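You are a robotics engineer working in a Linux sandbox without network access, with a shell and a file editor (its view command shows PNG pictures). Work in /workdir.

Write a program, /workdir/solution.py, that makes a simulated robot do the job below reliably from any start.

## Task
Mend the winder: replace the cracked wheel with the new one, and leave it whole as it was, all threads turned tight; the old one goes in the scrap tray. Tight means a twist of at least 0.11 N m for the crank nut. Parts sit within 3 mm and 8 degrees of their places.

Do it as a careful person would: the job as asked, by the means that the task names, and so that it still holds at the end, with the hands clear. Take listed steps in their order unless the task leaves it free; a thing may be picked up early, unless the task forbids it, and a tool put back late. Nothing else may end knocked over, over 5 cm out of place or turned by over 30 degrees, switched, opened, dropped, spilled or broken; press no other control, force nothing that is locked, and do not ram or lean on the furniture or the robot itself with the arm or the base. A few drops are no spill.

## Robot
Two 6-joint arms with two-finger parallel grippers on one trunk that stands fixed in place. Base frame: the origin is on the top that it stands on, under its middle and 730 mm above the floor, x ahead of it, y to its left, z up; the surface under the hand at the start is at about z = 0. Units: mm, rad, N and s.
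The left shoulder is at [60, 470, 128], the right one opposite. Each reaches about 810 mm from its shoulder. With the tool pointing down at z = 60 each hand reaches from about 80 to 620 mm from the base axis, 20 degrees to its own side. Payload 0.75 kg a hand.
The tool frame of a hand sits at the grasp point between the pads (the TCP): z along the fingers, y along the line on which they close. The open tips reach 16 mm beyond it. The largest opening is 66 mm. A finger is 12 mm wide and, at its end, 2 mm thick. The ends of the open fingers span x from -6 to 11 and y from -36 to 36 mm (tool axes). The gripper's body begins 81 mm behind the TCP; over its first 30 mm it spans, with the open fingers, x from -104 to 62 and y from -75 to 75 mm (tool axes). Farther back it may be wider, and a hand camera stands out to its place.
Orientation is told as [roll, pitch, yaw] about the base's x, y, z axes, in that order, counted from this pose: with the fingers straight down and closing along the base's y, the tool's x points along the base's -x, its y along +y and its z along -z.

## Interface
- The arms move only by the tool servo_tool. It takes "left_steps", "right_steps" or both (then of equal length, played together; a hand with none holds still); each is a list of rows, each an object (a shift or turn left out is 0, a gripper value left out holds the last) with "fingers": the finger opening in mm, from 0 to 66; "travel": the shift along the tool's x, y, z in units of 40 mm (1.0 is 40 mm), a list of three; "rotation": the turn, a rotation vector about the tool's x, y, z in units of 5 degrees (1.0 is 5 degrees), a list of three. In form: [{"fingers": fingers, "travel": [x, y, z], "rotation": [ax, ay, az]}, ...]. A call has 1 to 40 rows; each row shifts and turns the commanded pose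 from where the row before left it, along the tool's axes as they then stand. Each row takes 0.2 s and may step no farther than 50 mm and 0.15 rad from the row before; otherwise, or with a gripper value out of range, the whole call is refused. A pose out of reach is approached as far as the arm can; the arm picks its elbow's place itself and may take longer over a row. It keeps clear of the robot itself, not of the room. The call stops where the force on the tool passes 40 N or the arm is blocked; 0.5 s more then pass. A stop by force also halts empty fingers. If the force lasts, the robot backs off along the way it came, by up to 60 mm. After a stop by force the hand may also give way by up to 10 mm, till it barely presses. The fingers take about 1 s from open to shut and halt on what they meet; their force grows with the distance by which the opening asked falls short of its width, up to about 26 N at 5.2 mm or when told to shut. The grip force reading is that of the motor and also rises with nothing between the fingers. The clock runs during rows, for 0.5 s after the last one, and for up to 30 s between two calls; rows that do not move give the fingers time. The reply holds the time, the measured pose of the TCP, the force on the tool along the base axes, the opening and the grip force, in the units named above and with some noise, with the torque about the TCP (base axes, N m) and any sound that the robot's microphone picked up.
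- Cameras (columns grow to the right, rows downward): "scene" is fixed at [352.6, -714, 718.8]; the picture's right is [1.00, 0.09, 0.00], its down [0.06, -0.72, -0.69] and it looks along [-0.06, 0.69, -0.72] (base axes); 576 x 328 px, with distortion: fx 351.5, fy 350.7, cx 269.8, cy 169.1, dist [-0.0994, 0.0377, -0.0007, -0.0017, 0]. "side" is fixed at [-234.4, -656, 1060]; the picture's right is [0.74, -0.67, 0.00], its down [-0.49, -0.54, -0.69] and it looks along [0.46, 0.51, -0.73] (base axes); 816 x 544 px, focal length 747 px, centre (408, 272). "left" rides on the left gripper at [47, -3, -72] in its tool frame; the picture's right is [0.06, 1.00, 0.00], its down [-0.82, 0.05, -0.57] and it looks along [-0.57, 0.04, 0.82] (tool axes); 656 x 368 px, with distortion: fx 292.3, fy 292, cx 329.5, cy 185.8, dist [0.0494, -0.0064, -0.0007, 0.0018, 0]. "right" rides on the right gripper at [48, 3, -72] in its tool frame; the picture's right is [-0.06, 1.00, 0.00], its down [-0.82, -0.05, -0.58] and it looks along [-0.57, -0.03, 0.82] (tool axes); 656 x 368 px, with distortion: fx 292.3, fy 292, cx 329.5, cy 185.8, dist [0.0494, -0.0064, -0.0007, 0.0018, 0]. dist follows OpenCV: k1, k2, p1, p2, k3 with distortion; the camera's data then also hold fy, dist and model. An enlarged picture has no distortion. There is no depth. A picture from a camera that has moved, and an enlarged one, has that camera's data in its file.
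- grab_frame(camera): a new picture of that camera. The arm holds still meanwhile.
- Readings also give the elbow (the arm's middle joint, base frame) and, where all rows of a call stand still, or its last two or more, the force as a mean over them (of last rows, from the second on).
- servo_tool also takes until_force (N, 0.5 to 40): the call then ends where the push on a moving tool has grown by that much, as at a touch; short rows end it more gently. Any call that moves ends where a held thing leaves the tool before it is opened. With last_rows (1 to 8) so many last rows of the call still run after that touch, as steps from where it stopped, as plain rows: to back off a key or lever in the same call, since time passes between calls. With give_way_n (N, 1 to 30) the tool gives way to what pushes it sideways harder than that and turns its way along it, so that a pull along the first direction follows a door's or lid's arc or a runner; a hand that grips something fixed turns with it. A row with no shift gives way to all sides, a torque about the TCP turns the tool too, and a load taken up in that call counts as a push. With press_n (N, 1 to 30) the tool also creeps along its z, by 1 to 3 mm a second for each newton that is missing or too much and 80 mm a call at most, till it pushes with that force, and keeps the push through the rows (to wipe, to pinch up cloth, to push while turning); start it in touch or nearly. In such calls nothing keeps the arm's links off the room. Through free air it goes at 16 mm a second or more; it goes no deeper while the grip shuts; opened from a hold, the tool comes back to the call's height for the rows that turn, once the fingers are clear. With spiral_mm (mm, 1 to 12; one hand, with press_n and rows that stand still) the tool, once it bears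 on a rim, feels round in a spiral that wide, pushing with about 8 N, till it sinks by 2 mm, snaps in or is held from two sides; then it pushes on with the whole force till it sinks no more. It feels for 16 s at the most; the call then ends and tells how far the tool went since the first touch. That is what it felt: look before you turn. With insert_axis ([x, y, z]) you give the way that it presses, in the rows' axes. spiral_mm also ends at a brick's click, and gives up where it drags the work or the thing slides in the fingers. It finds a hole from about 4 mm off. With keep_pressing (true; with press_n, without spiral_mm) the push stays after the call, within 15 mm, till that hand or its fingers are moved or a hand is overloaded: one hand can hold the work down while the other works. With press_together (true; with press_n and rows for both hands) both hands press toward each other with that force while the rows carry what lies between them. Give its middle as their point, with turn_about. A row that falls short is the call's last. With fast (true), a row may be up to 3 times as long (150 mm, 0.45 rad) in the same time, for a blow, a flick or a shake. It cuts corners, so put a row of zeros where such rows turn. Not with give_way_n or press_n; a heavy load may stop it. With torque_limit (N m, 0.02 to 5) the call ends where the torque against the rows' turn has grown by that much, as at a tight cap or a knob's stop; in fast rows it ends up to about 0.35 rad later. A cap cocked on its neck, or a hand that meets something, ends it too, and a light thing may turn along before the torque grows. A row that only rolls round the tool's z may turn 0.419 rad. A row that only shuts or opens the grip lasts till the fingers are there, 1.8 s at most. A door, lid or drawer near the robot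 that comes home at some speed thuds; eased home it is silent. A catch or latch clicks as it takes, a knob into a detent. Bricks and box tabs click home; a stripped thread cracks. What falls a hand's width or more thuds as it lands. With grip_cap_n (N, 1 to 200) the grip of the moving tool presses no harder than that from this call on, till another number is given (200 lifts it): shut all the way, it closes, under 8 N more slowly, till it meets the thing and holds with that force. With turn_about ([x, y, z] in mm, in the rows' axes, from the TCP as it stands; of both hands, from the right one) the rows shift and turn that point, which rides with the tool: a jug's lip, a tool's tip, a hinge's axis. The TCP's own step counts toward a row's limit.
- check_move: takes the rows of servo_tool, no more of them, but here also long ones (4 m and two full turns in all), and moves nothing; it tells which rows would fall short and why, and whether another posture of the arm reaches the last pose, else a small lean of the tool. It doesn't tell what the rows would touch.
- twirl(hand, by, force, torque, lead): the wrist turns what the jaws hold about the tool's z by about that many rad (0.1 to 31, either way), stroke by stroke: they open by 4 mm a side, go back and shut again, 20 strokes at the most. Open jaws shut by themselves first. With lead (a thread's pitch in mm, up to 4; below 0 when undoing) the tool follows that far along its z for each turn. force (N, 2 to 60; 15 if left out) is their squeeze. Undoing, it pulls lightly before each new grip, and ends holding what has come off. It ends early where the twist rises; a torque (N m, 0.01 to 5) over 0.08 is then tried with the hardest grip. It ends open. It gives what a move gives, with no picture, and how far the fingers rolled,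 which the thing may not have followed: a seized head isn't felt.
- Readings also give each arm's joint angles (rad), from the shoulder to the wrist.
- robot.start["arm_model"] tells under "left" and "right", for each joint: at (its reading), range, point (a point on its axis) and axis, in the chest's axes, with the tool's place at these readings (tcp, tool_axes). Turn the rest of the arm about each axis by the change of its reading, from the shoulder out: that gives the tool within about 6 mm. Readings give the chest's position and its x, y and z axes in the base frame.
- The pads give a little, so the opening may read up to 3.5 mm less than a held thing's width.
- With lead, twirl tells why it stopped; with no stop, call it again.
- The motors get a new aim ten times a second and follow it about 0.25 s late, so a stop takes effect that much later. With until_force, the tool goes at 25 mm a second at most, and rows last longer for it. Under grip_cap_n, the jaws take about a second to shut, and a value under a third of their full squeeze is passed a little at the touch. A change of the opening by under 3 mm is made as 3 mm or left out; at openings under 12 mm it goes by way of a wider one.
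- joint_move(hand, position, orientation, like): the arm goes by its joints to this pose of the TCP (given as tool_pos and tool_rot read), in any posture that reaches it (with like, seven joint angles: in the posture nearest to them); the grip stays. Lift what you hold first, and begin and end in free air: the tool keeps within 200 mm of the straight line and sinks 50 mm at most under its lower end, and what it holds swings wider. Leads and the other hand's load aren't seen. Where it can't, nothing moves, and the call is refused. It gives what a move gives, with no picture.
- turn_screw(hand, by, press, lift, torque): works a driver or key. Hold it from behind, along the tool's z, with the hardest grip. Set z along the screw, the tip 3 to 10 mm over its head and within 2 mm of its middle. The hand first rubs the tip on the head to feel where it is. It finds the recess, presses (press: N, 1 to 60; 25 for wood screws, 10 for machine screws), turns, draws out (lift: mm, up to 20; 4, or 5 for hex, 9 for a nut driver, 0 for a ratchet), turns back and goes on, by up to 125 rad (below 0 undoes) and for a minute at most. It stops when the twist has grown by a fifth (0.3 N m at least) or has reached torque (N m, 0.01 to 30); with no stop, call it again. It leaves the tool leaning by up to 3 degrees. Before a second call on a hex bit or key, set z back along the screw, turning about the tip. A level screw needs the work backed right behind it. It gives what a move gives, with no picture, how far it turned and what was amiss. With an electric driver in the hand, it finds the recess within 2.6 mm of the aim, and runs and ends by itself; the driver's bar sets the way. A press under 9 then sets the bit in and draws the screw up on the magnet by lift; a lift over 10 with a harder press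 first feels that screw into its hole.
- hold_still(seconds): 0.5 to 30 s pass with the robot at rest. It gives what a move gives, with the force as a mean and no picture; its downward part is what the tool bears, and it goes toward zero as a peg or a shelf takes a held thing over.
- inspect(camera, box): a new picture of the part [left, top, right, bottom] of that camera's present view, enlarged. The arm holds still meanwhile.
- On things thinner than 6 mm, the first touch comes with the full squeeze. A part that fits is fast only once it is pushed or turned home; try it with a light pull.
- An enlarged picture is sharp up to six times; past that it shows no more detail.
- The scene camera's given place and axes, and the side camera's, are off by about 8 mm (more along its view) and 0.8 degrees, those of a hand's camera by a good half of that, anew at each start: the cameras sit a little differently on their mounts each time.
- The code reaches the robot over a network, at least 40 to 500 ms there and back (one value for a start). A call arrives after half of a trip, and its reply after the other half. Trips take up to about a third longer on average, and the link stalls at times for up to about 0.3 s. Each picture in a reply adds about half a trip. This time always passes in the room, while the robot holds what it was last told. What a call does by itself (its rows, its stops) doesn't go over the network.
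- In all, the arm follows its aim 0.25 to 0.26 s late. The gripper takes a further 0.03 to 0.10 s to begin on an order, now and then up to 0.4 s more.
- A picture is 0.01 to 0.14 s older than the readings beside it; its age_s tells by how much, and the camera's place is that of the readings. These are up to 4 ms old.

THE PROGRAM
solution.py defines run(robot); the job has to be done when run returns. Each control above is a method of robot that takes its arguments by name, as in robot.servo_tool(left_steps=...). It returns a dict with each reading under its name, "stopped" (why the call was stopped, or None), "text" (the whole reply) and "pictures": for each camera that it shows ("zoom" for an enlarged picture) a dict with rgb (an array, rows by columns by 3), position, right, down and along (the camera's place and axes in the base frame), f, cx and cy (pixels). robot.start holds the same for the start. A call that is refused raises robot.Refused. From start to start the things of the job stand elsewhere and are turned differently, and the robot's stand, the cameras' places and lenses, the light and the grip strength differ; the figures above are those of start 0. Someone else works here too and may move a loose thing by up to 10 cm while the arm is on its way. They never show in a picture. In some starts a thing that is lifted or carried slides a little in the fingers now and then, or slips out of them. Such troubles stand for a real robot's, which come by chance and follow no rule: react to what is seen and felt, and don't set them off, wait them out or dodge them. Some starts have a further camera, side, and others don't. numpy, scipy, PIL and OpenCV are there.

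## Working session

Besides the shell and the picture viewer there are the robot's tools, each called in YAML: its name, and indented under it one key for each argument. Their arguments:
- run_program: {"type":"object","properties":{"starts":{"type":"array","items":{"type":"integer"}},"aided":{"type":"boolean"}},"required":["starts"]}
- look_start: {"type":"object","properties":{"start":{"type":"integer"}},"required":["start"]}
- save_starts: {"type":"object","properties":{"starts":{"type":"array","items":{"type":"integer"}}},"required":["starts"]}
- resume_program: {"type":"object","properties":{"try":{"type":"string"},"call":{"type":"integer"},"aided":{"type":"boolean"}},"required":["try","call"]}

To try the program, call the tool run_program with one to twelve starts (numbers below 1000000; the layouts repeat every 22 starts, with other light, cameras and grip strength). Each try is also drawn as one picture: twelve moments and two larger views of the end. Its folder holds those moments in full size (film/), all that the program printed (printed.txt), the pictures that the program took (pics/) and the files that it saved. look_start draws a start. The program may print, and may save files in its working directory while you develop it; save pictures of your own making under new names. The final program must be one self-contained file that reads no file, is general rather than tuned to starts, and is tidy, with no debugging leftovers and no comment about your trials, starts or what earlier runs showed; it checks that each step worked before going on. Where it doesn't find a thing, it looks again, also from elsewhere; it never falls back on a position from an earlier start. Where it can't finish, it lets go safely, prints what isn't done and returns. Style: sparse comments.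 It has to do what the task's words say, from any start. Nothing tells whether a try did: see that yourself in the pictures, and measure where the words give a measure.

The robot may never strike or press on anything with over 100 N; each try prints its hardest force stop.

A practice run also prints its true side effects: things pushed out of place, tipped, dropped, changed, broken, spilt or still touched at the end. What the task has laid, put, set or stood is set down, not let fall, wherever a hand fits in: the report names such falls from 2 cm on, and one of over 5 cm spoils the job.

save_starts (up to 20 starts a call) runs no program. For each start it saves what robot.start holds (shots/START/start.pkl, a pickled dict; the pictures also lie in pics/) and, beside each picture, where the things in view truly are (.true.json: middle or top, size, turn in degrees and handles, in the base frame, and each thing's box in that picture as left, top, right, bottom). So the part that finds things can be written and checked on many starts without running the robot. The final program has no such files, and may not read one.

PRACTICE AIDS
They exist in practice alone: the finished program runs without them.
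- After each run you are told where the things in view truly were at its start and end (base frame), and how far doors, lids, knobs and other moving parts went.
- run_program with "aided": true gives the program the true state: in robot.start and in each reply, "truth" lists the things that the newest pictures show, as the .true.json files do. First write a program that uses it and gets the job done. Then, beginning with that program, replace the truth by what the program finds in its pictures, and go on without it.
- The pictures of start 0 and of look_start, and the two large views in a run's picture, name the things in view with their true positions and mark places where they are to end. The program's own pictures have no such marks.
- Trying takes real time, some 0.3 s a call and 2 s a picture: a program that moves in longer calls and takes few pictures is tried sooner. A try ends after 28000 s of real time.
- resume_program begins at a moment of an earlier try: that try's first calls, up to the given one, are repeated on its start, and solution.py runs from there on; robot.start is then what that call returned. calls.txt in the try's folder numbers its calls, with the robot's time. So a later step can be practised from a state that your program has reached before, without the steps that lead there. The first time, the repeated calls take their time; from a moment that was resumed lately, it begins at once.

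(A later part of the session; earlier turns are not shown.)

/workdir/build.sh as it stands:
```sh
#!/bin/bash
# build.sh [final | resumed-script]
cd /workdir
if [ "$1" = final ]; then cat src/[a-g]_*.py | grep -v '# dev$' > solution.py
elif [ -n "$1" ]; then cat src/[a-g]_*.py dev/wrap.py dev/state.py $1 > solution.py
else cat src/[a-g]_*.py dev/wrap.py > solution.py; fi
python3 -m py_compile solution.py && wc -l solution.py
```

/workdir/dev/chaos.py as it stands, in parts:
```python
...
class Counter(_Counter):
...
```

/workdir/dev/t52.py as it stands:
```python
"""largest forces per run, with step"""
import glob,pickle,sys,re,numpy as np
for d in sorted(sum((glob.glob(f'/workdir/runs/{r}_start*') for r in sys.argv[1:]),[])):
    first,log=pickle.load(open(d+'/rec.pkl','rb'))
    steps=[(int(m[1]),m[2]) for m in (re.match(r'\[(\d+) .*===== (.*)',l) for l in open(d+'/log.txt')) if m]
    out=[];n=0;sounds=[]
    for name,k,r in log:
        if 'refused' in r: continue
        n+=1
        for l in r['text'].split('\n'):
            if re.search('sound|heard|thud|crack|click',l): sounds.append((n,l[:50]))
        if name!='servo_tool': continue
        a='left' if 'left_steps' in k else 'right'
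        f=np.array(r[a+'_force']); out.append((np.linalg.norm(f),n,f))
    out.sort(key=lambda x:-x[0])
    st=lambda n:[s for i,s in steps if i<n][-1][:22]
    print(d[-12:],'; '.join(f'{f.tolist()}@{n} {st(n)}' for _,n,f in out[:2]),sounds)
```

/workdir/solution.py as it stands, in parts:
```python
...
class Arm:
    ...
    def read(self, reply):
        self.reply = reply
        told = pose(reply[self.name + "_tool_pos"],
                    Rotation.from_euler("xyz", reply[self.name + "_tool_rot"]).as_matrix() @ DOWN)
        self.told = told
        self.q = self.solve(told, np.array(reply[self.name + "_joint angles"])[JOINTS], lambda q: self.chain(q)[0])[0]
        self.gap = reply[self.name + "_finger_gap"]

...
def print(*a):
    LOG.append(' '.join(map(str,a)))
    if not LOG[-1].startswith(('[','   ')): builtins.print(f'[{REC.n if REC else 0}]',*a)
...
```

```bash
cd /workdir && cat src/f_work.py
```

```text
# ---------------------------------------------------------------- looking, moving and handling

ALL_ROUND = np.radians(np.arange(-180, 180, 10))


def leeway(T, across=4):
    """How far a part that is thought to lie like this may differ."""
    on_level_ground = tilt(T) < 0.015 and T[2, 3] < TRAY_FLOOR + 3
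    return spread(across, 1, 0.004, 0.1) if on_level_ground else spread(across, 4, 0.08 + tilt(T) / 5, 0.1)


def levelled(T):
    return flat(*T[:3, 3], heading(T)) if tilt(T) < 0.06 else T


def backed_off(tool):
    return raised(tool @ pose((0, 0, -30)), 20)


def winder_patterns(wheel):
    plate = slab(65, -175, 75, 35)
    faces = {"yellow": [(42, 80, hue_of("yellow", "wood"), disc(50, 75))], None: [],
             "white": [(42, 80, lambda tones: brightness(tones) + off_board(tones), disc(50, 65))]}
    return [(26, 190, hue_of("plate", "yellow", "red"), plate), (26, 190, off_board, plate)] + faces[wheel]


class Workplace:
    def __init__(self, robot):
        self.robot = robot
        self.left, self.right = self.arms = [Arm(robot, "left"), Arm(robot, "right")]
        self.board = Thing("board", board_model())
        self.winder = Thing("winder", winder_model("yellow"), winder_patterns("yellow"), ALL_ROUND)
        self.tray = Thing("tray", tray_model(), [(34, 150, blueness, slab(81, -81, 81, 0))],
                          np.radians(np.arange(-45, 45, 5)))
        self.nut, self.crank = make_nut(), make_crank()
        self.old_wheel = make_wheel("cracked wheel", "yellow", [(12, 76, hue_of("yellow"), disc(50, 75))])
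        self.new_wheel = make_wheel("new wheel", "white", [(12, 76, whiteness, disc(50, 75)),
                                                           (10, 60, darkness, rim(50, 57)),
                                                           (8, 80, off_board, disc(50, 80, 10))])
        self.world = World(self.arms, [self.board, self.winder, self.tray, self.nut, self.crank,
                                       self.old_wheel, self.new_wheel])
        self.mounted = [self.old_wheel, self.crank, self.nut]
        self.active = self.aim = None
        self.strays, self.mishaps = [], []

    # ------------------------------------------------------------ places and ways

    def on_winder(self, x=0, y=0, z=0, yaw=0):
        return flat(*self.winder.pose[:2, 3], 0, heading(self.winder.pose)) @ flat(x, y, z, yaw)

    def over_axle(self, z, yaw, x=0, y=0):
        return self.on_winder(x, y) @ tool_pose((0, 0, z), yaw)

    def off_axle(self, T):
        return np.linalg.norm(T[:2, 3] - self.winder.pose[:2, 3])

    def passes_over(self, arm, poses):
        """Whether the hand and its load are well above all that stands under them."""
        tops = np.vstack([apply(T, model.corners()) for model, T in self.world.placed()])
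        hand = hand_points(arm.gap)
        if arm.held:
            hand = np.vstack([hand, apply(arm.grip, arm.held.sole[::3]), (0, 0, 16 + arm.held.droop)])
        points = np.vstack([apply(T, hand) for T in poses])
        tops = tops[tops[:, 2] + 12 > points[:, 2].min()]
        return points[:, 2].min() > 68 and not ((cdist(points[:, :2], tops[:, :2]) < 28)
                                                & (points[:, 2:] < tops[:, 2] + 12)).any()

    def clear_of(self, arm, T):
        """The pose, raised over what stands there and made reachable."""
        for rise in range(0, 300, 8):
            above = arm.eased(raised(T, rise))
            if self.passes_over(arm, [above]):
                break
        return above

    def move(self, arm, goal):
        """Up, across at the least safe height, and down."""
        here, way = arm.tool(), []
        if np.linalg.norm(here[:2, 3] - goal[:2, 3]) > 10 or np.linalg.norm(between(here, goal)[3:]) > 0.3:
            for height in range(88, 300, 8):
                ends = [T if T[2, 3] > height - 3 else arm.eased(raised(T, height - T[2, 3])) for T in (here, goal)]
                if self.passes_over(arm, ends[:1] + arm.way(*ends, 20)):
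                    break
            way = [T for T in ends if T is not here and T is not goal]
        arm.glide(*way, goal, pace=22 if arm.held else 35)

    def rest(self, arm):
        self.move(arm, tool_pose((125, 290 * arm.side, 105), -QUARTER * arm.side))

    def travel(self, arm, goal):
        """One arm works at a time; the other waits at its own side."""
        if self.active not in (None, arm):
            self.rest(self.active)
        self.active = arm
        self.move(arm, goal)

    # ------------------------------------------------------------ looking

    def look(self, arm, thing, **options):
        view = arm.close_up(thing.corners()) if thing in (self.nut, self.crank) else arm.picture()
        return self.world.observe(arm, view, thing, **options)

    def winder_bears(self, wheel):
        self.winder.model, self.winder.patterns = winder_model(wheel), winder_patterns(wheel)

    def winder_moved(self, before):
        for part in self.mounted:
            if part.pose is not None:
                part.pose = self.winder.pose @ inv(before) @ part.pose

    def look_at_winder(self, arm, slide=2.0):
        """From here, or else from places near by; the hand comes back."""
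        before, here = self.winder.pose, arm.tool()
        for shift in (None, (-15, 40, 15), (-15, -40, 25)):
            if shift:
                self.move(arm, self.clear_of(arm, flat(*shift) @ here))
            view = arm.picture()
            for doubt in (slide, 8):
                self.world.loosen(self.winder, spread(doubt, 0, 0, doubt / 100))
                if self.world.observe(arm, view, self.winder, 4 + 2 * doubt):
                    self.winder_moved(before)
                    return self.move(arm, self.clear_of(arm, here)) if shift else None
        raise Trouble("the winder is not where it stood")

    def sees_grip(self, arm, turn_doubt=0.03):
        for doubt in (1, 3):
            view = arm.close_up(apply(arm.tool() @ arm.grip, arm.held.model.corners()))
            if self.world.observe_held(arm, view, spread(1.5, 1.5, 0.04, turn_doubt) * doubt ** 2, 3.5 * doubt):
                return True
        return False

    def check_grip(self, arm, turn_doubt=0.03):
        if not self.sees_grip(arm, turn_doubt):
            raise Trouble(f"the {arm.held.name} is not held as it should be")

    def views(self, arm, thing, height, aside=(0, 0)):
        """Pictures round the thing's last place and then all over the arm's side of the table."""
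        if arm.gap < 60:
            arm.fingers(66)
        spots = [thing.pose[:2, 3] + aside + shift for shift in ((0, 0), (0, 90), (0, -90), (-90, 0), (60, 0))]
        for x, y in spots + list(grid([210, 360], np.array([0, 150, 300]) * arm.side)):
            spot = min(x, self.winder.pose[0, 3] + 70), y + 35 * arm.side
            goal = self.clear_of(arm, tool_pose((*spot, height), -QUARTER * arm.side))
            if arm.strain(goal) > 30 or spot[1] * arm.side < -120:
                continue
            self.travel(arm, goal)
            yield arm.picture(), (x, y)
        raise Trouble(f"the {thing.name} was not found")

    def likely_places(self, arm, view, thing, centre, yaws):
        places = match_patterns([(view, arm.camera())], thing.patterns, centre, 170, yaws)
        say('candidates', np.round(places, 2).tolist())  # dev
        return [place[1:] for place in places if place[0] > 0.25]

    def find_winder(self, arm, doubt):
        winder, before = self.winder, self.winder.pose
        self.world.loosen(winder, spread(doubt, 0, 0, doubt / 200))
        for view, centre in self.views(arm, winder, 220, (0, 50 * (arm.side - 1))):
            near, far = [], []
            for x, y, yaw in self.likely_places(arm, view, winder, centre, heading(before) + winder.yaws):
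                place = flat(x, y, before[2, 3], yaw)
                shift = between(before, place)
                (near if np.hypot(*shift[:2]) < 50 and abs(shift[5]) < 0.25 else far).append(place)
            if self.world.observe(arm, view, winder, 22, 0.7, near, 80):
                return self.winder_moved(before)
            for place in far + near:
                self.world.put(winder, place, spread(20, 0.01, 1e-4, 0.12))
                if self.world.observe(arm, view, winder, 22, 0.7, fewest=80):
                    return self.winder_moved(before)
            winder.pose = before

    def find_tray(self, arm):
        for view, centre in self.views(arm, self.tray, 185):
            for x, y, yaw in self.likely_places(arm, view, self.tray, centre, self.tray.yaws):
                self.tray.pose = flat(x, y, BOARD_TOP, yaw)
                return

    def wheel_sightings(self, arm, view, wheel, centre):
        """For each place where the wheel's pattern is seen, the ways in which it may lie there."""
        eye = arm.camera()[:3, 3]
        for *seen, _ in self.likely_places(arm, view, wheel, centre, wheel.yaws):
            slant, z = (eye[:2] - seen) / (eye[2] - 12), 0
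            for _ in range(3):
                spot = seen + slant * z
                z = np.median(surface(self.world.placed(wheel), wheel.sole[:, :2] + spot))
            poses = [self.world.resting(wheel, *spot, 0)]
            if tilt(poses[0]) > 0.01:
                poses.append(flat(*spot, z))
            if self.off_axle(flat(*(seen + slant * 50))) < 60:
                perched = [self.on_winder(z=STUD_TOP - 8) @ pose(R=turn([*tips, 0])) for tips in ring(0.8, 10)[0]]
                poses += [self.on_winder(z=wheel.seat), self.world.resting(wheel, *(seen + slant * 55), 0), *perched]
            yield [(0, T) for T in poses]

    def small_sightings(self, arm, view, part, centre):
        """For each place where the part's colours show, the ways in which it may lie there."""
        to_camera, gains = inv(arm.camera()), colour_gains(view, self.world.scene(arm, part))
        ground = Relief(self.world.placed(part), centre)
        spots = centre + grid(*[np.arange(-170, 171, 5)] * 2)
        spots = np.c_[spots, ground.under(spots)]
        spots = spots[(spots[:, 0] > 60) & (spots[:, 0] < self.winder.pose[0, 3] + 125) & (spots[:, 2] <= STUD_TOP)]
        unexplained = np.max([np.maximum(gains[c], 0) for c in np.unique(part.stance.skin[2])], 0)
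        pixels = np.clip(view.project(apply(to_camera, spots + [0, 0, 10])), -9, 9999)
        strength = sample(cv2.GaussianBlur(unexplained, (0, 0), 10), pixels[None])[0]
        for _ in range(3):
            if strength.max() < 0.05:
                return
            peak = spots[strength.argmax()]
            strength[np.linalg.norm(spots[:, :2] - peak[:2], axis=1) < 1.2 * part.span], guesses = 0, []
            for index, stance in enumerate(part.stances):
                def score(places):
                    seen = colour_score(view, gains, stance.skin, to_camera @ ground.lay(stance.skin[0], places))
                    return seen * np.square(apply(to_camera, peak)).sum() - 0.2 * np.hypot(*places[:, 3:].T)

                span = [part.span, part.span, np.pi, 0.4, 0.4]
                value, place = search(score, [*peak[:2], 0, 0, 0], span, [6, 6, 0.25, 0.15, 0.15])
                guesses += [(value, T, index) for T in ground.ways_to_lie(stance, place)]
            best = max(guess[0] for guess in guesses)
            say('sighting', [(float(round(s, 2)), i, p6(T)) for s, T, i in guesses if s > best - 0.1])  # dev
            if best > 0.12:
                yield [(index, T) for s, T, index in guesses if s > best - 0.1]

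    def recognise(self, arm, part, guesses, across, view=None):
        """Fit a loose part, starting from the guess (stance, pose) that suits the picture best."""
        is_small = part in (self.nut, self.crank)
        if part is self.nut:
            guesses = guesses + [(2 - index, T @ flat(yaw=np.pi)) for index, T in guesses]
        if is_small:
            view = arm.close_up(np.vstack([apply(T, part.stances[index].model.corners()) for index, T in guesses]))
        view, scene, last = view or arm.picture(), self.world.scene(arm, part), (part.toppled, part.pose)

        def fit(index, T):
            return best_fit(view, part.stances[index].model, inv(arm.camera()) @ T, leeway(T, across), scene, 9)

        def merit(guess):
            found = fit(*guess)
            say('   guess', guess[0], p6(guess[1]), found.count, round(found.share, 2))  # dev
            return found.share * (min(found.count, 50) * (1 - 0.3 * tilt(guess[1])) if is_small else found.count)

        index, T = max(guesses, key=merit) if len(guesses) > 1 else guesses[0]
        if not is_small and tilt(T) > 0.3:
            seen = fit(0, T).pose
            index, T = max([(0, arm.camera() @ each) for each in (seen, mirrored(seen))], key=merit)
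        if part is self.nut and is_reversed(view, fit(index, T).pose @ part.stances[index].frame):
            index, T = 2 - index, T @ flat(yaw=np.pi)
        part.lie(index)
        self.world.put(part, T, leeway(T, across))
        if self.world.observe(arm, view, part, 9, 0.6, fewest=40):
            return True
        part.lie(last[0])
        part.pose = last[1]
        return False

    def find_part(self, arm, part):
        sightings = self.wheel_sightings if part.patterns else self.small_sightings
        for view, centre in self.views(arm, part, 175):
            if any(self.recognise(arm, part, guesses, 8, view) for guesses in sightings(arm, view, part, centre)):
                return

    # ------------------------------------------------------------ handling

    def mishaps_near(self, T, angle=np.inf):
        """How often a hand has failed about here, and turned like this to within the angle."""
        return sum(np.linalg.norm((T - bad)[:2, 3]) < 60 and np.linalg.norm(between(T, bad)[3:]) < angle
                   for bad in self.mishaps)

    def awkwardness(self, arm, thing, hold, place=None):
        """Near zero for a hold that leaves the hand room and does not strain the arm."""
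        T, points = (levelled(thing.pose) if place is None else place) @ hold, hand_points(thing.width + 16)
        margin = np.where(points[:, 2] < -70, 25, 10)
        crowding = np.maximum(margin - self.world.room(apply(T, points), thing), 0).sum()
        return crowding + arm.strain(T) + arm.strain(backed_off(T)) + 10 * tilt(hold) + 25 * self.mishaps_near(T, 0.4)

    def take_aim(self, arm, thing, yaw, holds, turning_cost=1):
        """Choose the hold. A loose part that suits none of the given ones has to be moved first."""
        def cost(hold):
            return self.awkwardness(arm, thing, hold) + turning_cost * abs(arm.unpack(thing.pose @ hold)[3] - yaw)

        hold = min(thing.righting_holds(), key=cost) if thing.toppled and not self.mishaps_near(thing.pose) else None
        if hold is None or cost(hold) > 35:
            hold = min(holds or thing.holds() + thing.steep_holds() * (thing in self.strays), key=cost)
        self.aim = levelled(thing.pose) @ hold
        say('aim', thing.name, round(self.awkwardness(arm, thing, hold)), p6(self.aim))  # dev
        if holds and (thing.toppled or (thing not in self.mounted and self.awkwardness(arm, thing, hold) > 45)):
            self.strays.append(thing)
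            raise Trouble(f"the {thing.name} lies awkwardly")
        return hold

    def grasp(self, arm, thing, yaw, holds, orient):
        """Look at the part again and again until it is right under the hand, and shut the fingers on it."""
        self.take_aim(arm, thing, yaw, holds)
        for looks in range(5):
            above = backed_off(self.aim)
            arm.fingers(thing.width + 16)
            self.travel(arm, above)
            seen = self.recognise(arm, thing, [(thing.toppled, thing.pose)], 4)
            if not seen:
                self.find_part(arm, thing)
            elif orient:
                orient(arm)
            hold = self.take_aim(arm, thing, arm.unpack(above)[3], holds, 1 + 3 * looks)
            shift = between(above, backed_off(self.aim))
            if seen and np.linalg.norm(shift[:3]) < 12 and np.linalg.norm(shift[3:]) < 0.8:
                break
        else:
            raise Trouble(f"the {thing.name} does not keep still")
        arm.settle(raised(self.aim, 18), 1.5, 3)
        arm.settle(self.aim, 1, 1)
        say('pick', between(self.aim, arm.tool()))  # dev
        arm.fingers(0)
        if abs(arm.gap - thing.width + 1.5) > 4:
            raise Trouble(f"the fingers missed the {thing.name}")
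        return hold

    def pick(self, arm, thing, yaw, holds=None, orient=None):
        """Take a part up, with the hand near this yaw."""
        try:
            hold = self.grasp(arm, thing, yaw, holds, orient)
        except Trouble:
            self.mishaps.append(self.aim)
            raise
        self.carry(arm, thing, inv(arm.tool()) @ levelled(thing.pose))
        self.lift(arm)
        if tilt(hold) > RIGHTING_LEAN - 0.1:
            arm.grip = arm.grip @ thing.tip_back(hold)

    def carry(self, arm, thing, grip):
        arm.held, arm.grip, arm.held_width, thing.pose = thing, grip, thing.width, None
        arm.grip[1, 3] = 0
        arm.lag_cov[1:3, 0, 0] += 0.003 ** 2
        if thing in self.mounted:
            self.mounted.remove(thing)

    def lift(self, arm):
        """Straight up, and slowly, until the load is off the stud or the ground."""
        load = arm.tool() @ arm.grip
        rise = 20
        if self.off_axle(load) < 15:
            rise = STUD_TOP + 12 - load[2, 3]
            self.world.loosen(self.winder, spread(2, 0, 0, 0.02))
        if rise > 0:
            arm.glide(raised(arm.tool(), rise), pace=4.5, learn=False)

    def let_go(self, arm):
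        thing, arm.held = arm.held, None
        self.world.put(thing, levelled(arm.tool() @ arm.grip), spread(2, 2, 0.03, 0.05))
        arm.fingers(arm.held_width + 13)
        arm.lag_cov[1:3, 0, 0] += 0.003 ** 2
        arm.glide(raised(arm.tool(), 50), pace=12)

    def height_over(self, arm, seat):
        return (arm.tool() @ arm.grip)[2, 3] - seat[2, 3]

    def set_down(self, arm, place):
        """Where the grip cannot be seen, the load is lowered by feel, and in an arc if it may be hanging."""
        thing, heights = arm.held, np.arange(16, -9, -3.5)
        self.travel(arm, raised(place @ inv(arm.grip), max(35, thing.droop + 6)))
        if tilt(arm.grip) < 0.55 and self.sees_grip(arm):
            heights = [-1.5, -4]
        elif tilt(arm.grip) < 0.55 and thing.droop and not thing.toppled:
            arc = [(0, 1 - np.cos(angle), np.sin(angle) + 0.05) for angle in np.linspace(QUARTER, 0.4, 7)]
            arm.glide(*[place @ flat(*np.multiply(thing.droop, p)) @ inv(arm.grip) for p in arc], pace=6, learn=False)
        goal = place @ inv(arm.grip)
        arm.settle(raised(goal, max(heights[0] + 6, 8)), 3, 2.5)
        for wanted in heights:
            arm.glide(raised(goal, wanted), pace=3, learn=False)
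            height = self.height_over(arm, place)
            say('set down', p6(arm.tool() @ arm.grip), wanted, round(height, 1), arm.push())  # dev
            if height < 1 or (height > wanted + 1.5 and arm.push() > 5):
                break
        else:
            if height > 8:
                raise Trouble(f"the {thing.name} does not get down")
        self.let_go(arm)
        thing.pose = self.world.resting(thing, *thing.pose[:2, 3], heading(thing.pose))

    def park(self, arm, spots, other_arm=None):
        """Set the load down at the best of these spots: roomy, level, near the winder and easy to take up again."""
        thing, hold, tool = arm.held, inv(arm.grip), arm.tool()
        upright = {self.crank: [thing.hold(QUARTER)], self.nut: thing.holds([0])}.get(thing, [hold])
        later = thing.righting_holds() if thing.toppled else upright
        holds = [hold, max(later, key=lambda each: each[:3, 1] @ hold[:3, 1])]

        def heights(place):
            return surface(self.world.placed(), apply(place, thing.sole)[:, :2])

        def costs(place):
            yield 0.02 * self.off_axle(place) + 0.3 * abs(arm.unpack(place @ hold)[3] - arm.unpack(tool)[3])
            yield 30 * self.mishaps_near(place)
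            for each in holds:
                yield 5 * max(abs(arm.wrist(place @ each)[0]) - 2.3, 0) + arm.strain(place @ each) / 2
            if other_arm:
                yield 0.3 * other_arm.strain(tool_pose(place[:3, 3] + [0, 0, 30], 0))
            ground = apply(raised(place, 10), thing.sole)
            room = self.world.room(ground, self.board).min()
            yield 0.3 * max(35 - room, 0) + 4 * max(10 - room, 0) + max(16 - self.world.room(ground).min(), 0)
            under = heights(place)
            yield 5 * np.ptp(under) + 20 * max(under.max() - BOARD_TOP, 0)
            for each in holds:
                yield self.awkwardness(arm, thing, each, raised(place, under.max())) / 2

        best = cheapest([flat(*spot, 0, heading(tool @ arm.grip) + yaw) for spot in spots for yaw in ANY_TURN], costs)
        self.set_down(arm, raised(best, heights(best).max()))

    def put_aside(self, arm):
        spots = grid(range(110, 250, 15), range(150, 330, 20)) * [1, arm.side]
        if arm.held.toppled or tilt(arm.grip) > 0.55:
            spots = grid(range(110, 420, 25), range(130, 420, 25)) * [1, arm.side]
        self.park(arm, spots[np.linalg.norm(spots - arm.shoulder[:2], axis=1) > 175])

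    def slip_on(self, arm, seat, entry, play):
        """Lower the held part onto its seat; where it catches, lift it and try a little to the side."""
        for shift in np.vstack([np.zeros((2, 2)), ring(play, 5)[0], ring(2 * play, 6)[0]]):
            goal = seat @ flat(*shift) @ inv(arm.grip)
            arm.settle(raised(goal, entry + 3), play / 2, 1.5, arm.grip[:3, 3])
            height, pushes = self.height_over(arm, seat), 0
            for _ in range(15):
                wanted = max(height - (5 if entry - height < 10 else 9), -1.5)
                pushes += wanted < -1
                arm.glide(raised(goal, wanted), pace=2, learn=False)
                height = self.height_over(arm, seat)
                say('slip', p6(inv(seat) @ arm.tool() @ arm.grip), 'wanted', round(wanted, 1), arm.reply[arm.name + '_force'])  # dev
                if height < 0 or pushes > 1 or (height > wanted + 1.5 and arm.push() > 4):
                    break
            if height < 2.5:
                return
            arm.glide(raised(goal, height + 5), learn=False)
            entry = height
            self.check_grip(arm, 0.002 if arm.held is not self.crank else 0.03)
        raise Trouble(f"the {arm.held.name} does not go on")
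```

```bash
cd /workdir && cat src/g_job.py
```

```text
# ---------------------------------------------------------------- the job

PITCH = 1.0
STROKE = 5.0
NUT_HOLD = 20
WANTED_TWIST, LEAST_TWIST = 0.19, 0.14


class Job(Workplace):
    def __init__(self, robot):
        super().__init__(robot)
        self.nut_arm = None
        self.calibrated = []
        self.scrapped = self.tight = self.straight = False

    def steps_left(self):
        on, stripped = self.mounted, self.old_wheel not in self.mounted
        steps = [("find the winder", self.survey, bool(self.calibrated)),
                 ("get back the part that fell", self.retrieve, not self.strays),
                 ("take the nut off", self.undo_nut, stripped or self.nut not in on),
                 ("take the crank off", self.take_off_crank, stripped or self.crank not in on),
                 ("take the cracked wheel off", self.take_old_wheel, stripped),
                 ("put the cracked wheel in the tray", self.scrap_wheel, self.scrapped),
                 ("fit the new wheel", self.fit_wheel, self.new_wheel in on),
                 ("fit the crank", self.fit_crank, stripped and self.crank in on),
                 ("start the nut on its thread", self.start_nut, stripped and self.nut in on),
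                 ("tighten the nut", self.tighten_nut, self.tight),
                 ("set the crank as it stood", self.finish_crank, self.straight)]
        return [(name, step) for name, step, done in steps if not done]

    # ------------------------------------------------------------ finding one's bearings

    def survey(self):
        scene = View(self.robot.start["pictures"]["scene"])
        views = [(scene, scene.told)]
        for arm in self.arms:
            arm.lens.hide_fingers(arm.mount, arm.gap)
            views.append((arm.lens, arm.lens.told))
        for thing, z, half in ((self.winder, 0, 250), (self.tray, BOARD_TOP, 450), (self.new_wheel, BOARD_TOP, 450)):
            _, x, y, yaw = match_patterns(views, thing.patterns, (340, 50), half, thing.yaws, 5, 1)[0]
            say('start', thing.name, _, x, y, yaw)  # dev
            self.world.put(thing, flat(x, y, z, yaw), spread(20, 0.01, 1e-4, 0.12))
        self.dress()
        for arm in self.arms:
            self.rest(arm)
            arm.find_mount()
        for _ in range(2):
            self.nut_arm = self.better_arm()
            self.calibrate(self.nut_arm)
            self.dress()

    def better_arm(self):
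        """The left one has more room to set things down, so it does the nut if it can."""
        left, right = (arm.stretch(self.over_axle(90, 0)) for arm in self.arms)
        return self.left if left < max(right, EASY_REACH + 22) else self.right

    def dress(self):
        self.world.put(self.board, self.on_winder(), spread(0, 0, 0, 0))
        self.crank.pose, self.nut.pose = self.on_winder(z=CRANK_SEAT), self.on_winder(z=NUT_SEAT)

    def calibrate(self, arm):
        """Look at the winder from two sides."""
        if arm not in self.calibrated:
            self.find_winder(arm, 2)
            arm.glide(arm.eased(self.over_axle(160, 0, x=-25)))
            self.look_at_winder(arm, 0)
            self.calibrated.append(arm)

    def mount(self, thing):
        self.mounted.append(thing)
        if thing is self.new_wheel:
            self.winder_bears("white")
            thing.pose = None

    def is_seated(self, arm, thing):
        """Look whether the part that was just let go of sits down on the axle."""
        self.world.put(thing, thing.pose, spread(2, 4, 0.04, 0.1))
        if self.look(arm, thing, least=0.45):
            return self.off_axle(thing.pose) < 8 and thing.pose[2, 3] < thing.seat + 3 and tilt(thing.pose) < 0.1
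        return False

    # ------------------------------------------------------------ the nut

    def nut_grip(self, arm, T, roll):
        """The tool on the axis of a nut at T, with the wrist at this roll."""
        return tool_pose(T[:3, 3] + [0, 0, NUT_HOLD], arm.bearing(T) + roll)

    def reach_for_nut(self, arm, roll):
        arm.fingers(34)
        self.travel(arm, arm.eased(self.over_axle(135, -QUARTER * arm.side)))
        self.look_at_winder(arm)
        height = self.nut.pose[2, 3]
        self.world.put(self.nut, self.on_winder(z=height), spread(0.5, 0.3 + 0.5 * (height > 70), 0.002, 0.002))
        arm.glide(self.over_axle(height + NUT_HOLD + 19, -QUARTER * arm.side))
        arm.roll(roll - arm.rolled())
        arm.settle(raised(self.nut_grip(arm, self.nut.pose, roll), 14), 1.5, 3)
        arm.settle(raised(self.nut_grip(arm, self.nut.pose, roll), 1.5), 1.5, 2)

    def regrip_nut(self, arm, roll):
        arm.roll(roll - arm.rolled(), opening=32)
        self.world.loosen(self.nut, spread(1.5, 0.3, 0, 0))
        if not (self.look(arm, self.nut, reach=2.5) or self.look(arm, self.nut, reach=6)):
            self.strays.append(self.nut)
            raise Trouble("the nut is not on the stud")
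        arm.settle(self.nut_grip(arm, self.nut.pose, roll), 1.1, 2.2)
        say('grip', p6(inv(self.nut.pose) @ arm.tool()))  # dev
        arm.fingers(18)
        if abs(arm.gap - 24.5) > 3:
            raise Trouble("the fingers missed the nut")

    def turn_nut(self, arm, angle):
        rise = PITCH * angle / (2 * np.pi)
        arm.roll(angle, rise)
        self.nut.pose = raised(self.nut.pose, rise)

    def nut_is_free(self, arm):
        """Pull harder and harder, until it comes along or is felt to hold."""
        before = arm.tool()
        for pull in (2.5, 4, 5.5, 7):
            start = arm.tool()
            arm.glide(raised(start, pull), learn=False)
            say('pull', round(arm.tool()[2, 3] - start[2, 3], 1), arm.reply[arm.name + '_force'])  # dev
            if arm.tool()[2, 3] > before[2, 3] + 3:
                return True
            if arm.tool()[2, 3] < start[2, 3] + pull / 2 and arm.push() < -5:
                break
        arm.glide(before, learn=False)
        return False

    def carry_nut(self, arm, depth):
        self.carry(arm, self.nut, pose((0, 0, depth), DOWN))
        arm.fingers(0)

    def leave_nut(self, arm, height):
        arm.held = None
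        self.world.put(self.nut, self.on_winder(z=height), spread(1, 0.4, 0.002, 0.002))
        self.mount(self.nut)

    def undo_nut(self):
        arm = self.nut_arm
        self.reach_for_nut(arm, -STROKE / 2)
        for _ in range(14):
            self.regrip_nut(arm, -STROKE / 2)
            self.turn_nut(arm, STROKE)
            depth = (inv(arm.tool()) @ self.nut.pose)[2, 3]
            if self.nut.pose[2, 3] > THREAD_END - 0.35 and self.nut_is_free(arm):
                break
        else:
            raise Trouble("the nut does not come off")
        self.carry_nut(arm, depth)
        self.lift(arm)
        self.put_aside(arm)

    def start_nut(self):
        arm, nut = self.nut_arm, self.nut
        yaw = -QUARTER * arm.side
        self.pick(arm, nut, yaw, nut.holds([0]))
        self.travel(arm, arm.eased(self.over_axle(125, yaw, x=-20)))
        self.look_at_winder(arm)
        arm.glide(self.over_axle(106, yaw))
        arm.roll(STROKE / 2 - arm.rolled())
        self.check_grip(arm, 0.002)
        if tilt(arm.grip) > 0.08 or arm.grip[2, 3] > 26:
            raise Trouble("the nut is askew in the fingers")
        arm.grip = pose(arm.grip[:3, 3], DOWN)
        for _ in range(3):
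            seat = self.on_winder(z=THREAD_END)
            self.slip_on(arm, flat(*seat[:3, 3], arm.bearing(seat) + STROKE / 2), STUD_TOP - THREAD_END, 1.2)
            if np.hypot(*arm.grip[:2, 3]) > 1.5:
                self.leave_nut(arm, THREAD_END)
                self.regrip_nut(arm, STROKE / 2)
                self.carry_nut(arm, (inv(arm.tool()) @ nut.pose)[2, 3])
                arm.glide(raised(arm.tool(), -1.5), learn=False)
            arm.roll(-STROKE, -PITCH * STROKE / (2 * np.pi))
            if not self.nut_is_free(arm):
                return self.leave_nut(arm, THREAD_END - 0.8)
            arm.roll(STROKE)
            self.check_grip(arm, 0.002)
        raise Trouble("the thread does not take")

    def steady_twist(self, arm):
        readings = [arm.twist_felt()]
        for _ in range(2):
            arm.servo([{}])
            readings.append(arm.twist_felt())
        return np.mean(readings)

    def creep_tight(self, arm, friction):
        """Turn on in small steps for the rest of the stroke; gives the greatest twist that was borne."""
        best, loaded, small_steps = 0, 0, 2
        while arm.rolled() > -STROKE / 2 and best < WANTED_TWIST and loaded < 1.2:
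            step, gap = 0.07 if small_steps > 0 else 0.22, arm.gap
            self.turn_nut(arm, -step)
            twist = arm.twist_felt() - friction
            if twist > LEAST_TWIST:
                twist = self.steady_twist(arm) - friction
            best, loaded = max(best, twist), loaded + step * (best > 0.08)
            small_steps = 6 if twist > 0.06 or abs(arm.gap - gap) > 0.25 else small_steps - 1
            say('twist', round(arm.rolled(), 2), round(twist, 3), arm.gap)  # dev
        return best

    def tighten_nut(self):
        arm = self.nut_arm
        if self.active is not arm or self.off_axle(arm.tool()) > 8 or arm.tool()[2, 3] > THREAD_END + NUT_HOLD + 5:
            self.reach_for_nut(arm, STROKE / 2)
        idle, borne = [], [0]
        for _ in range(14):
            self.regrip_nut(arm, STROKE / 2)
            free_run = (self.nut.pose[2, 3] - NUT_SEAT - 0.45) / PITCH * 2 * np.pi
            if free_run > 0.5:
                self.turn_nut(arm, -min(free_run, STROKE))
                idle.append(arm.twist_felt())
            if free_run < STROKE - 0.5:
                borne.append(self.creep_tight(arm, np.median(idle) if idle else 0.07))
                if borne[-1] > WANTED_TWIST or min(borne[-2:]) > LEAST_TWIST:
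                    break
        else:
            self.strays.append(self.nut)
            raise Trouble("the nut does not get tight")
        say('friction', np.round(idle, 2))  # dev
        arm.roll(-arm.rolled(), opening=32)
        self.world.loosen(self.nut, spread(1.5, 0.5, 0, 0))
        if not self.look(arm, self.nut, reach=3) or self.nut.pose[2, 3] > NUT_SEAT + 1.5:
            raise Trouble("the nut is not down on the crank")
        self.tight = True
        arm.glide(arm.eased(raised(arm.tool(), 50)), pace=12)

    # ------------------------------------------------------------ crank and wheels

    def lean_at_axle(self, thing):
        """The lean with which the left hand, its camera toward the spindle, works at the axle."""
        return min(np.arange(0, 0.4, 0.03), key=lambda lean: lean + max(
            self.left.stretch(self.on_winder(z=STUD_TOP + 5) @ thing.hold(QUARTER, lean)), EASY_REACH))

    def crank_turn(self, arm):
        """How far the crank stands turned on the axle."""
        arm.fingers(66)
        self.travel(arm, arm.eased(self.over_axle(180, 0, x=-20)))
        self.look_at_winder(arm)
        seat = self.on_winder(z=CRANK_SEAT)
        self.world.put(self.crank, seat, spread(1, 1, 0.01, 3))
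        view = arm.close_up(apply(seat, grid([-62, 62], [-62, 62], [0, 30])))
        places = [seat @ flat(yaw=yaw) for yaw in sorted(ALL_ROUND, key=abs)]
        if not self.world.observe(arm, view, self.crank, 6, 0.55, places):
            raise Trouble("the crank cannot be made out on the axle")
        return between(seat, self.crank.pose)[5]

    def straighten_crank(self, tolerance):
        """It turns freely with its wheel; lead it back by the handle, which has play between the fingers."""
        arm = self.left
        for _ in range(4):
            turned = self.crank_turn(self.active)
            if abs(turned) < tolerance:
                return
            if self.active is not arm:
                turned = self.crank_turn(arm)
            way = [self.on_winder(yaw=yaw) @ tool_pose((0, HANDLE, 112), -QUARTER)
                   for yaw in np.linspace(turned, -0.025 * np.sign(turned), int(abs(turned) / 0.12) + 2)]
            arm.fingers(36)
            self.travel(arm, arm.eased(raised(way[0], 25)))
            arm.settle(arm.eased(way[0]), 2, 3)
            arm.fingers(20)
            arm.glide(*map(arm.eased, way[1:]), pace=7, learn=False)
            arm.settle(arm.eased(way[-1]), 1, 3)
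            arm.fingers(36)
            arm.glide(arm.eased(raised(arm.tool(), 30)), pace=12)
        raise Trouble("the crank does not stay as it stood")

    def finish_crank(self):
        self.straighten_crank(0.07)
        self.straight = True

    def take_off_crank(self):
        arm, crank = self.left, self.crank
        self.calibrate(arm)
        self.straighten_crank(0.15)
        hold = crank.hold(QUARTER, self.lean_at_axle(crank))
        self.pick(arm, crank, QUARTER, [hold])
        self.put_aside(arm)

    def take_old_wheel(self):
        """Only the right hand reaches the tray; if need be, the left one sets the wheel down for it."""
        wheel = self.old_wheel
        if wheel in self.mounted:
            self.winder_bears(None)
            wheel.pose = self.on_winder(z=WHEEL_SEAT)
        if wheel.pose[1, 3] > 20 and min(self.awkwardness(self.right, wheel, hold) for hold in wheel.holds()) > 20:
            self.pick(self.left, wheel, QUARTER if wheel in self.mounted else -QUARTER)
            self.park(self.left, grid(np.arange(180, 230, 4), [-20, 0, 20]), self.right)
        if wheel in self.mounted:
            self.calibrate(self.right)
        self.find_tray(self.right)
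        if wheel not in self.mounted:
            self.find_part(self.right, wheel)
        self.pick(self.right, wheel, 0)

    def check_tray(self, arm, yaw):
        """Look past the held wheel from two places, until the tray is seen where it is thought to be."""
        tray = self.tray
        for _ in range(4):
            views = []
            for shift in ((0, 0), (-55, -55)):
                self.travel(arm, flat(*(tray.pose[:2, 3] + shift), TRAY_FLOOR + 50, yaw) @ inv(arm.grip))
                view = arm.picture()
                view.hide(apply(inv(arm.camera_mount()) @ arm.grip, np.c_[ring(57, 24)[0], np.full(24, 8)]))
                views.append((view, arm.camera()))
            near, far = [match_patterns(views, tray.patterns, tray.pose[:2, 3], reach, tray.yaws)[0]
                         for reach in (12, 160)]
            say('tray', np.round(near, 3), np.round(far, 3), p6(tray.pose))  # dev
            if far[0] < 0.04:
                break
            score, x, y, turned = near if near[0] > far[0] - 0.025 else far
            tray.pose = flat(x, y, BOARD_TOP, turned)
            if score == near[0]:
                return
        raise Trouble("the tray is not where it stood")

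    def scrap_wheel(self):
        arm, wheel = self.right, self.old_wheel
        if arm.held is None:
            self.take_old_wheel()
        yaw = heading(tool_pose((0, 0, 0), 0) @ arm.grip)
        for y in (-60, -240):
            spot = self.on_winder(-130, y)[:2, 3]
            if arm.tool()[1, 3] > spot[1] + 30:
                self.travel(arm, self.clear_of(arm, flat(*spot, 0, yaw) @ inv(arm.grip)))
        self.check_tray(arm, yaw)
        self.set_down(arm, flat(*self.tray.pose[:2, 3], TRAY_FLOOR, yaw))
        self.world.put(wheel, wheel.pose, spread(4, 3, 0.04, 0.1))
        if not (self.look(arm, wheel, reach=8) and wheel.pose[2, 3] < TRAY_FLOOR + 6 and tilt(wheel.pose) < 0.1):
            self.strays.append(wheel)
            raise Trouble("the cracked wheel does not lie flat in the tray")
        self.scrapped = True

    def boss_turn(self, arm, wheel):
        view = arm.close_up(apply(wheel, grid([-16, 16], [-16, 16], [38])))
        if self.new_wheel.pose is not None:
            self.world.observe(arm, view, self.new_wheel, 3, 0.4)
            wheel = self.new_wheel.pose
        yaw, clarity = boss_yaw(view, inv(arm.camera()) @ wheel)
        say('boss', np.degrees(yaw), clarity)  # dev
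        if clarity < 1.3:
            raise Trouble("the wheel's square boss cannot be made out")
        return yaw

    def square_up(self, arm):
        """Turn the new wheel's frame to its square boss."""
        yaw = self.boss_turn(arm, self.new_wheel.pose)
        self.new_wheel.pose = self.new_wheel.pose @ flat(yaw=yaw)

    def fit_wheel(self):
        arm, wheel = self.left, self.new_wheel
        self.find_part(arm, wheel)
        lean = self.lean_at_axle(wheel)
        self.pick(arm, wheel, QUARTER / 2, [wheel.hold(k * QUARTER, lean) for k in range(4)], self.square_up)
        arm.grip = arm.grip @ flat(yaw=QUARTER * round((-QUARTER - heading(pose(R=DOWN) @ arm.grip)) / QUARTER))
        self.travel(arm, self.clear_of(arm, self.on_winder(-100, 0, STUD_TOP + 12) @ inv(arm.grip)))
        self.look_at_winder(arm, 3)
        arm.glide(self.on_winder(z=STUD_TOP + 12) @ inv(arm.grip), pace=18)
        self.check_grip(arm, 0.002)
        self.slip_on(arm, self.on_winder(z=WHEEL_SEAT), STUD_TOP - WHEEL_SEAT, 1.2)
        self.let_go(arm)
        if not self.is_seated(arm, wheel):
            self.strays.append(wheel)
            raise Trouble("the new wheel is not down on its seat")
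        self.mount(wheel)

    def fit_crank(self):
        arm, crank = self.left, self.crank
        self.travel(arm, self.on_winder(z=WHEEL_SEAT + 50) @ self.new_wheel.hold(QUARTER, self.lean_at_axle(crank)))
        self.look_at_winder(arm, 3)
        boss = wrap(self.boss_turn(arm, self.on_winder(z=WHEEL_SEAT)) + 0.5, QUARTER) - 0.5
        self.pick(arm, crank, QUARTER, [crank.hold(QUARTER, self.lean_at_axle(crank))])
        self.travel(arm, self.on_winder(0, 25, STUD_TOP + 15) @ inv(arm.grip))
        self.look_at_winder(arm)
        self.check_grip(arm)
        seat = self.on_winder(z=CRANK_SEAT, yaw=boss)
        arm.glide(raised(seat, STUD_TOP + 8 - CRANK_SEAT) @ inv(arm.grip))
        arm.settle(raised(seat, STUD_TOP + 5 - CRANK_SEAT) @ inv(arm.grip), 2, 3)
        self.slip_on(arm, seat, BOSS_TOP - CRANK_SEAT, 0.8)
        if abs(boss) > 0.03:
            arm.glide(self.on_winder(z=CRANK_SEAT + 1) @ inv(arm.grip), learn=False)
        self.let_go(arm)
        if not self.is_seated(arm, crank) or abs(between(self.on_winder(), crank.pose)[5]) > 0.1:
            self.strays.append(crank)
            raise Trouble("the crank does not sit on the boss as it did")
        self.mount(crank)

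    # ------------------------------------------------------------ mishaps

    def let_go_safely(self):
        """Put down what is held and bring the hand up."""
        arm = self.active
        if arm is None:
            return
        if arm.holds():
            self.mishaps.append(arm.tool())
            self.lift(arm)
            self.put_aside(arm)
        elif arm.held:
            fall = arm.tool() @ arm.grip
            self.strays.append(arm.held)
            arm.held.pose, arm.held = flat(*fall[:2, 3], 0, heading(fall)), None
        elif arm.gap < 45:
            arm.fingers(arm.gap + 9)
        arm.glide(self.clear_of(arm, arm.tool()), pace=12)

    def check_winder(self):
        if self.active in self.calibrated and not self.strays:
            self.find_winder(self.active, 8)

    def find_stray(self, thing):
        """The crank comes off first if it bars the way to the nut, or may be hiding it."""
        if thing is self.nut and self.crank in self.mounted:
            if self.attempt("find the nut", lambda: self.find_part(self.active, thing)):
                awkward = thing.pose[2, 3] < CRANK_SEAT or self.mishaps_near(thing.pose) > 1
                if not (awkward and 5 < self.off_axle(thing.pose) < 60):
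                    return
            self.take_off_crank()
        self.find_part(self.active, thing)

    def retrieve(self):
        """Find the part that fell; move it if it is in the way, and stand it up if it has toppled."""
        thing = self.strays[-1]
        if thing in self.mounted:
            self.mounted.remove(thing)
        self.find_stray(thing)
        arm = self.active
        lies_free = (tilt(thing.pose) < 0.12 and thing.pose[2, 3] < BOARD_TOP + 2.5
                     and self.world.room(apply(raised(thing.pose, 24), thing.sole), thing).min() > 15)
        if thing is self.nut and not thing.toppled and self.off_axle(thing.pose) < 5:
            self.mount(thing)
        elif thing in (self.nut, self.crank) or not lies_free or self.mishaps_near(thing.pose):
            for _ in range(5):
                self.pick(arm, thing, -QUARTER * arm.side)
                self.put_aside(arm)
                if not thing.toppled:
                    break
            else:
                raise Trouble(f"the {thing.name} does not stand up")
        self.strays = [each for each in self.strays if each is not thing]

    def attempt(self, name, step):
        say('=====', name)  # dev
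        try:
            step()
        except (Trouble, self.robot.Refused) as trouble:
            print(f"Could not {name} at this go: {trouble}.")
            return False
        return True

    def recover(self):
        if any(self.attempt("let go", self.let_go_safely) for _ in range(4)):
            self.attempt("check on the winder", self.check_winder)
        return not any(arm.held for arm in self.arms)

    def rest_both(self):
        for arm in sorted(self.arms, key=lambda arm: arm is not self.active):
            self.rest(arm)

    def work(self):
        failures = Counter()
        while self.steps_left():
            name, step = self.steps_left()[0]
            if not self.attempt(name, step):
                failures[name] += 1
                if not self.recover() or failures[name] == 8:
                    break
        for _ in range(2):
            if self.attempt("bring the hands to rest", self.rest_both):
                break
        left = [name for name, _ in self.steps_left()]
        print("Not done: " + "; ".join(left) + "." if left else "The winder is mended.")


def run(robot):
    Job(robot).work()
```

```bash
cd /workdir && cat dev/t57.py | head -40; python3 dev/t57.py 057 2>&1 | tail -40; python3 dev/t52.py 057 2>&1 | tail -30
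```

```text
"""final twist, slow settles and low shares, one line a run"""
import glob,re,sys
for d in sorted(sum((glob.glob(f'/workdir/runs/{r}_start*') for r in sys.argv[1:]),[])):
    L=open(d+'/log.txt').read()
    tw=[float(x) for x in re.findall(r'twist -?[\d.]+ (-?[\d.]+)',L)]
    low=[f'{k}:{s}@{n}' for n,k,s in re.findall(r'\[(\d+) \d+s\] see (.*): n \d+ share ([\d.]+)',L) if float(s)<0.66]
    print(d[-12:],'twist',tw[-3:],'slow',len(re.findall('settled in [78]',L)),'cpu',re.findall(r'cpu (\d+)',L),' '.join(low[:7]))
057_start228 twist [0.154, 0.173, 0.264] slow 0 cpu ['50'] held nut:0.65@81 crank:0.00@244
057_start229 twist [0.146, 0.179, 0.195] slow 2 cpu ['15'] 
057_start230 twist [-0.061, -0.037, 0.254] slow 2 cpu ['13'] 
057_start231 twist [0.147, 0.163, 0.258] slow 1 cpu ['15'] new wheel:0.00@116
057_start232 twist [0.135, 0.123, 0.317] slow 2 cpu ['36'] nut:0.42@355
057_start233 twist [0.136, 0.158, 0.275] slow 3 cpu ['16'] 
057_start234 twist [0.161, 0.186, 0.212] slow 0 cpu ['14'] 
057_start236 twist [0.175, 0.164, 0.386] slow 1 cpu ['19'] held cracked wheel:0.57@123
057_start238 twist [0.187, 0.18, 0.3] slow 2 cpu ['14'] new wheel:0.00@128
057_start239 twist [0.148, 0.158, 0.243] slow 1 cpu ['16'] 
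057_start240 twist [0.052, 0.168, 0.215] slow 0 cpu ['18'] held cracked wheel:0.45@123
057_start241 twist [0.036, 0.089, 0.192] slow 0 cpu ['15'] 
057_start228 [-2.2, 4.1, -11.1]@317 start the nut on its t; [-1.5, -0.3, 11.0]@83 find the nut [(235, 'heard: thud')]
057_start229 [-1.5, 0.7, -11.8]@233 start the nut on its t; [0.5, 1.0, 9.1]@198 fit the crank []
057_start230 [-0.7, 1.2, -11.5]@195 start the nut on its t; [-0.3, 1.1, 9.3]@65 take the nut off []
057_start231 [-2.5, 2.0, -10.5]@207 start the nut on its t; [0.0, 0.5, 8.8]@59 take the nut off []
057_start232 [-0.4, 0.6, 10.0]@65 take the nut off; [-0.2, 1.5, 9.7]@239 get back the part that []
057_start233 [-0.8, 3.4, 15.3]@77 take the crank off; [-2.8, 2.7, 10.7]@163 fit the new wheel []
057_start234 [-0.3, 2.2, 12.2]@61 take the nut off; [0.3, -0.7, -10.0]@207 start the nut on its t []
057_start236 [-1.2, -3.5, 17.8]@125 get back the part that; [0.3, -1.3, -11.2]@240 start the nut on its t []
057_start238 [0.5, 1.9, 9.6]@88 take the crank off; [-0.2, 1.1, 9.0]@69 take the nut off []
057_start239 [-1.2, 0.8, 9.5]@62 take the nut off; [-1.6, 0.3, 9.3]@80 take the crank off []
057_start240 [0.8, 4.2, 13.5]@88 take the crank off; [0.7, 1.1, 10.3]@67 take the nut off []
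057_start241 [1.6, -0.7, 9.9]@197 start the nut on its t; [-1.4, 0.4, -9.6]@199 start the nut on its t []
```

```bash
cd /workdir && cp solution.py dev/solution_dev_v8.py && ./build.sh final && awk 'length > 120 {print FILENAME": "FNR": "length}' solution.py; grep -n "say(\|report(\|# dev\|open(\|pickle\|truth\|p6(" solution.py; python3 -m pyflakes solution.py 2>&1 | head; grep -c "#" solution.py; grep -n "#" solution.py
```

```text
2080 solution.py
python3.13: No module named pyflakes
17
21:# ---------------------------------------------------------------- geometry
103:# ---------------------------------------------------------------- models of the things
105:# A tone is log(R/G), log(B/G) and the log of the brightness relative to the table.
322:# ---------------------------------------------------------------- vision
709:# ---------------------------------------------------------------- arms
717:# Calibration of an arm: joint offsets, sag of the joints, shift of the base, pose of the camera's mount.
745:        # A joint trails its command by an offset, plus or minus its play.
1013:# ---------------------------------------------------------------- what is known
1188:# ---------------------------------------------------------------- looking, moving and handling
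1233:    # ------------------------------------------------------------ places and ways
1284:    # ------------------------------------------------------------ looking
1443:    # ------------------------------------------------------------ handling
1612:# ---------------------------------------------------------------- the job
1642:    # ------------------------------------------------------------ finding one's bearings
1692:    # ------------------------------------------------------------ the nut
1834:    # ------------------------------------------------------------ crank and wheels
1993:    # ------------------------------------------------------------ mishaps
```

```bash
cd /workdir && python3 - <<'E'
import ast,re,collections
src=open('solution.py').read()
t=ast.parse(src)
names=collections.Counter(re.findall(r'[A-Za-z_][A-Za-z_0-9]*',src))
defs=set()
for n in ast.walk(t):
    if isinstance(n,(ast.FunctionDef,ast.ClassDef)): defs.add(n.name)
    if isinstance(n,ast.Name) and isinstance(n.ctx,ast.Store): defs.add(n.id)
    if isinstance(n,ast.Attribute) and isinstance(n.ctx,ast.Store): defs.add(n.attr)
    if isinstance(n,ast.arg): defs.add(n.arg)
    if isinstance(n,ast.alias): defs.add((n.asname or n.name).split('.')[0])
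print([d for d in sorted(defs) if names[d]<2])
# locals stored but never loaded
for f in ast.walk(t):
    if isinstance(f,ast.FunctionDef):
        st={n.id for n in ast.walk(f) if isinstance(n,ast.Name) and isinstance(n.ctx,ast.Store)}|{a.arg for a in f.args.args}
        ld={n.id for n in ast.walk(f) if isinstance(n,ast.Name) and isinstance(n.ctx,ast.Load)}
        u=st-ld-{'_','self'}
        if u: print(f.name,u)
# undefined globals
import builtins
glob={n.name for n in t.body if isinstance(n,(ast.FunctionDef,ast.ClassDef))}
for n in ast.walk(t):
    if isinstance(n,ast.Name) and isinstance(n.ctx,ast.Load) and n.id not in defs and not hasattr(builtins,n.id): print('undefined',n.id,n.lineno)
E
```

```text
['run']
undefined trouble 2051
```

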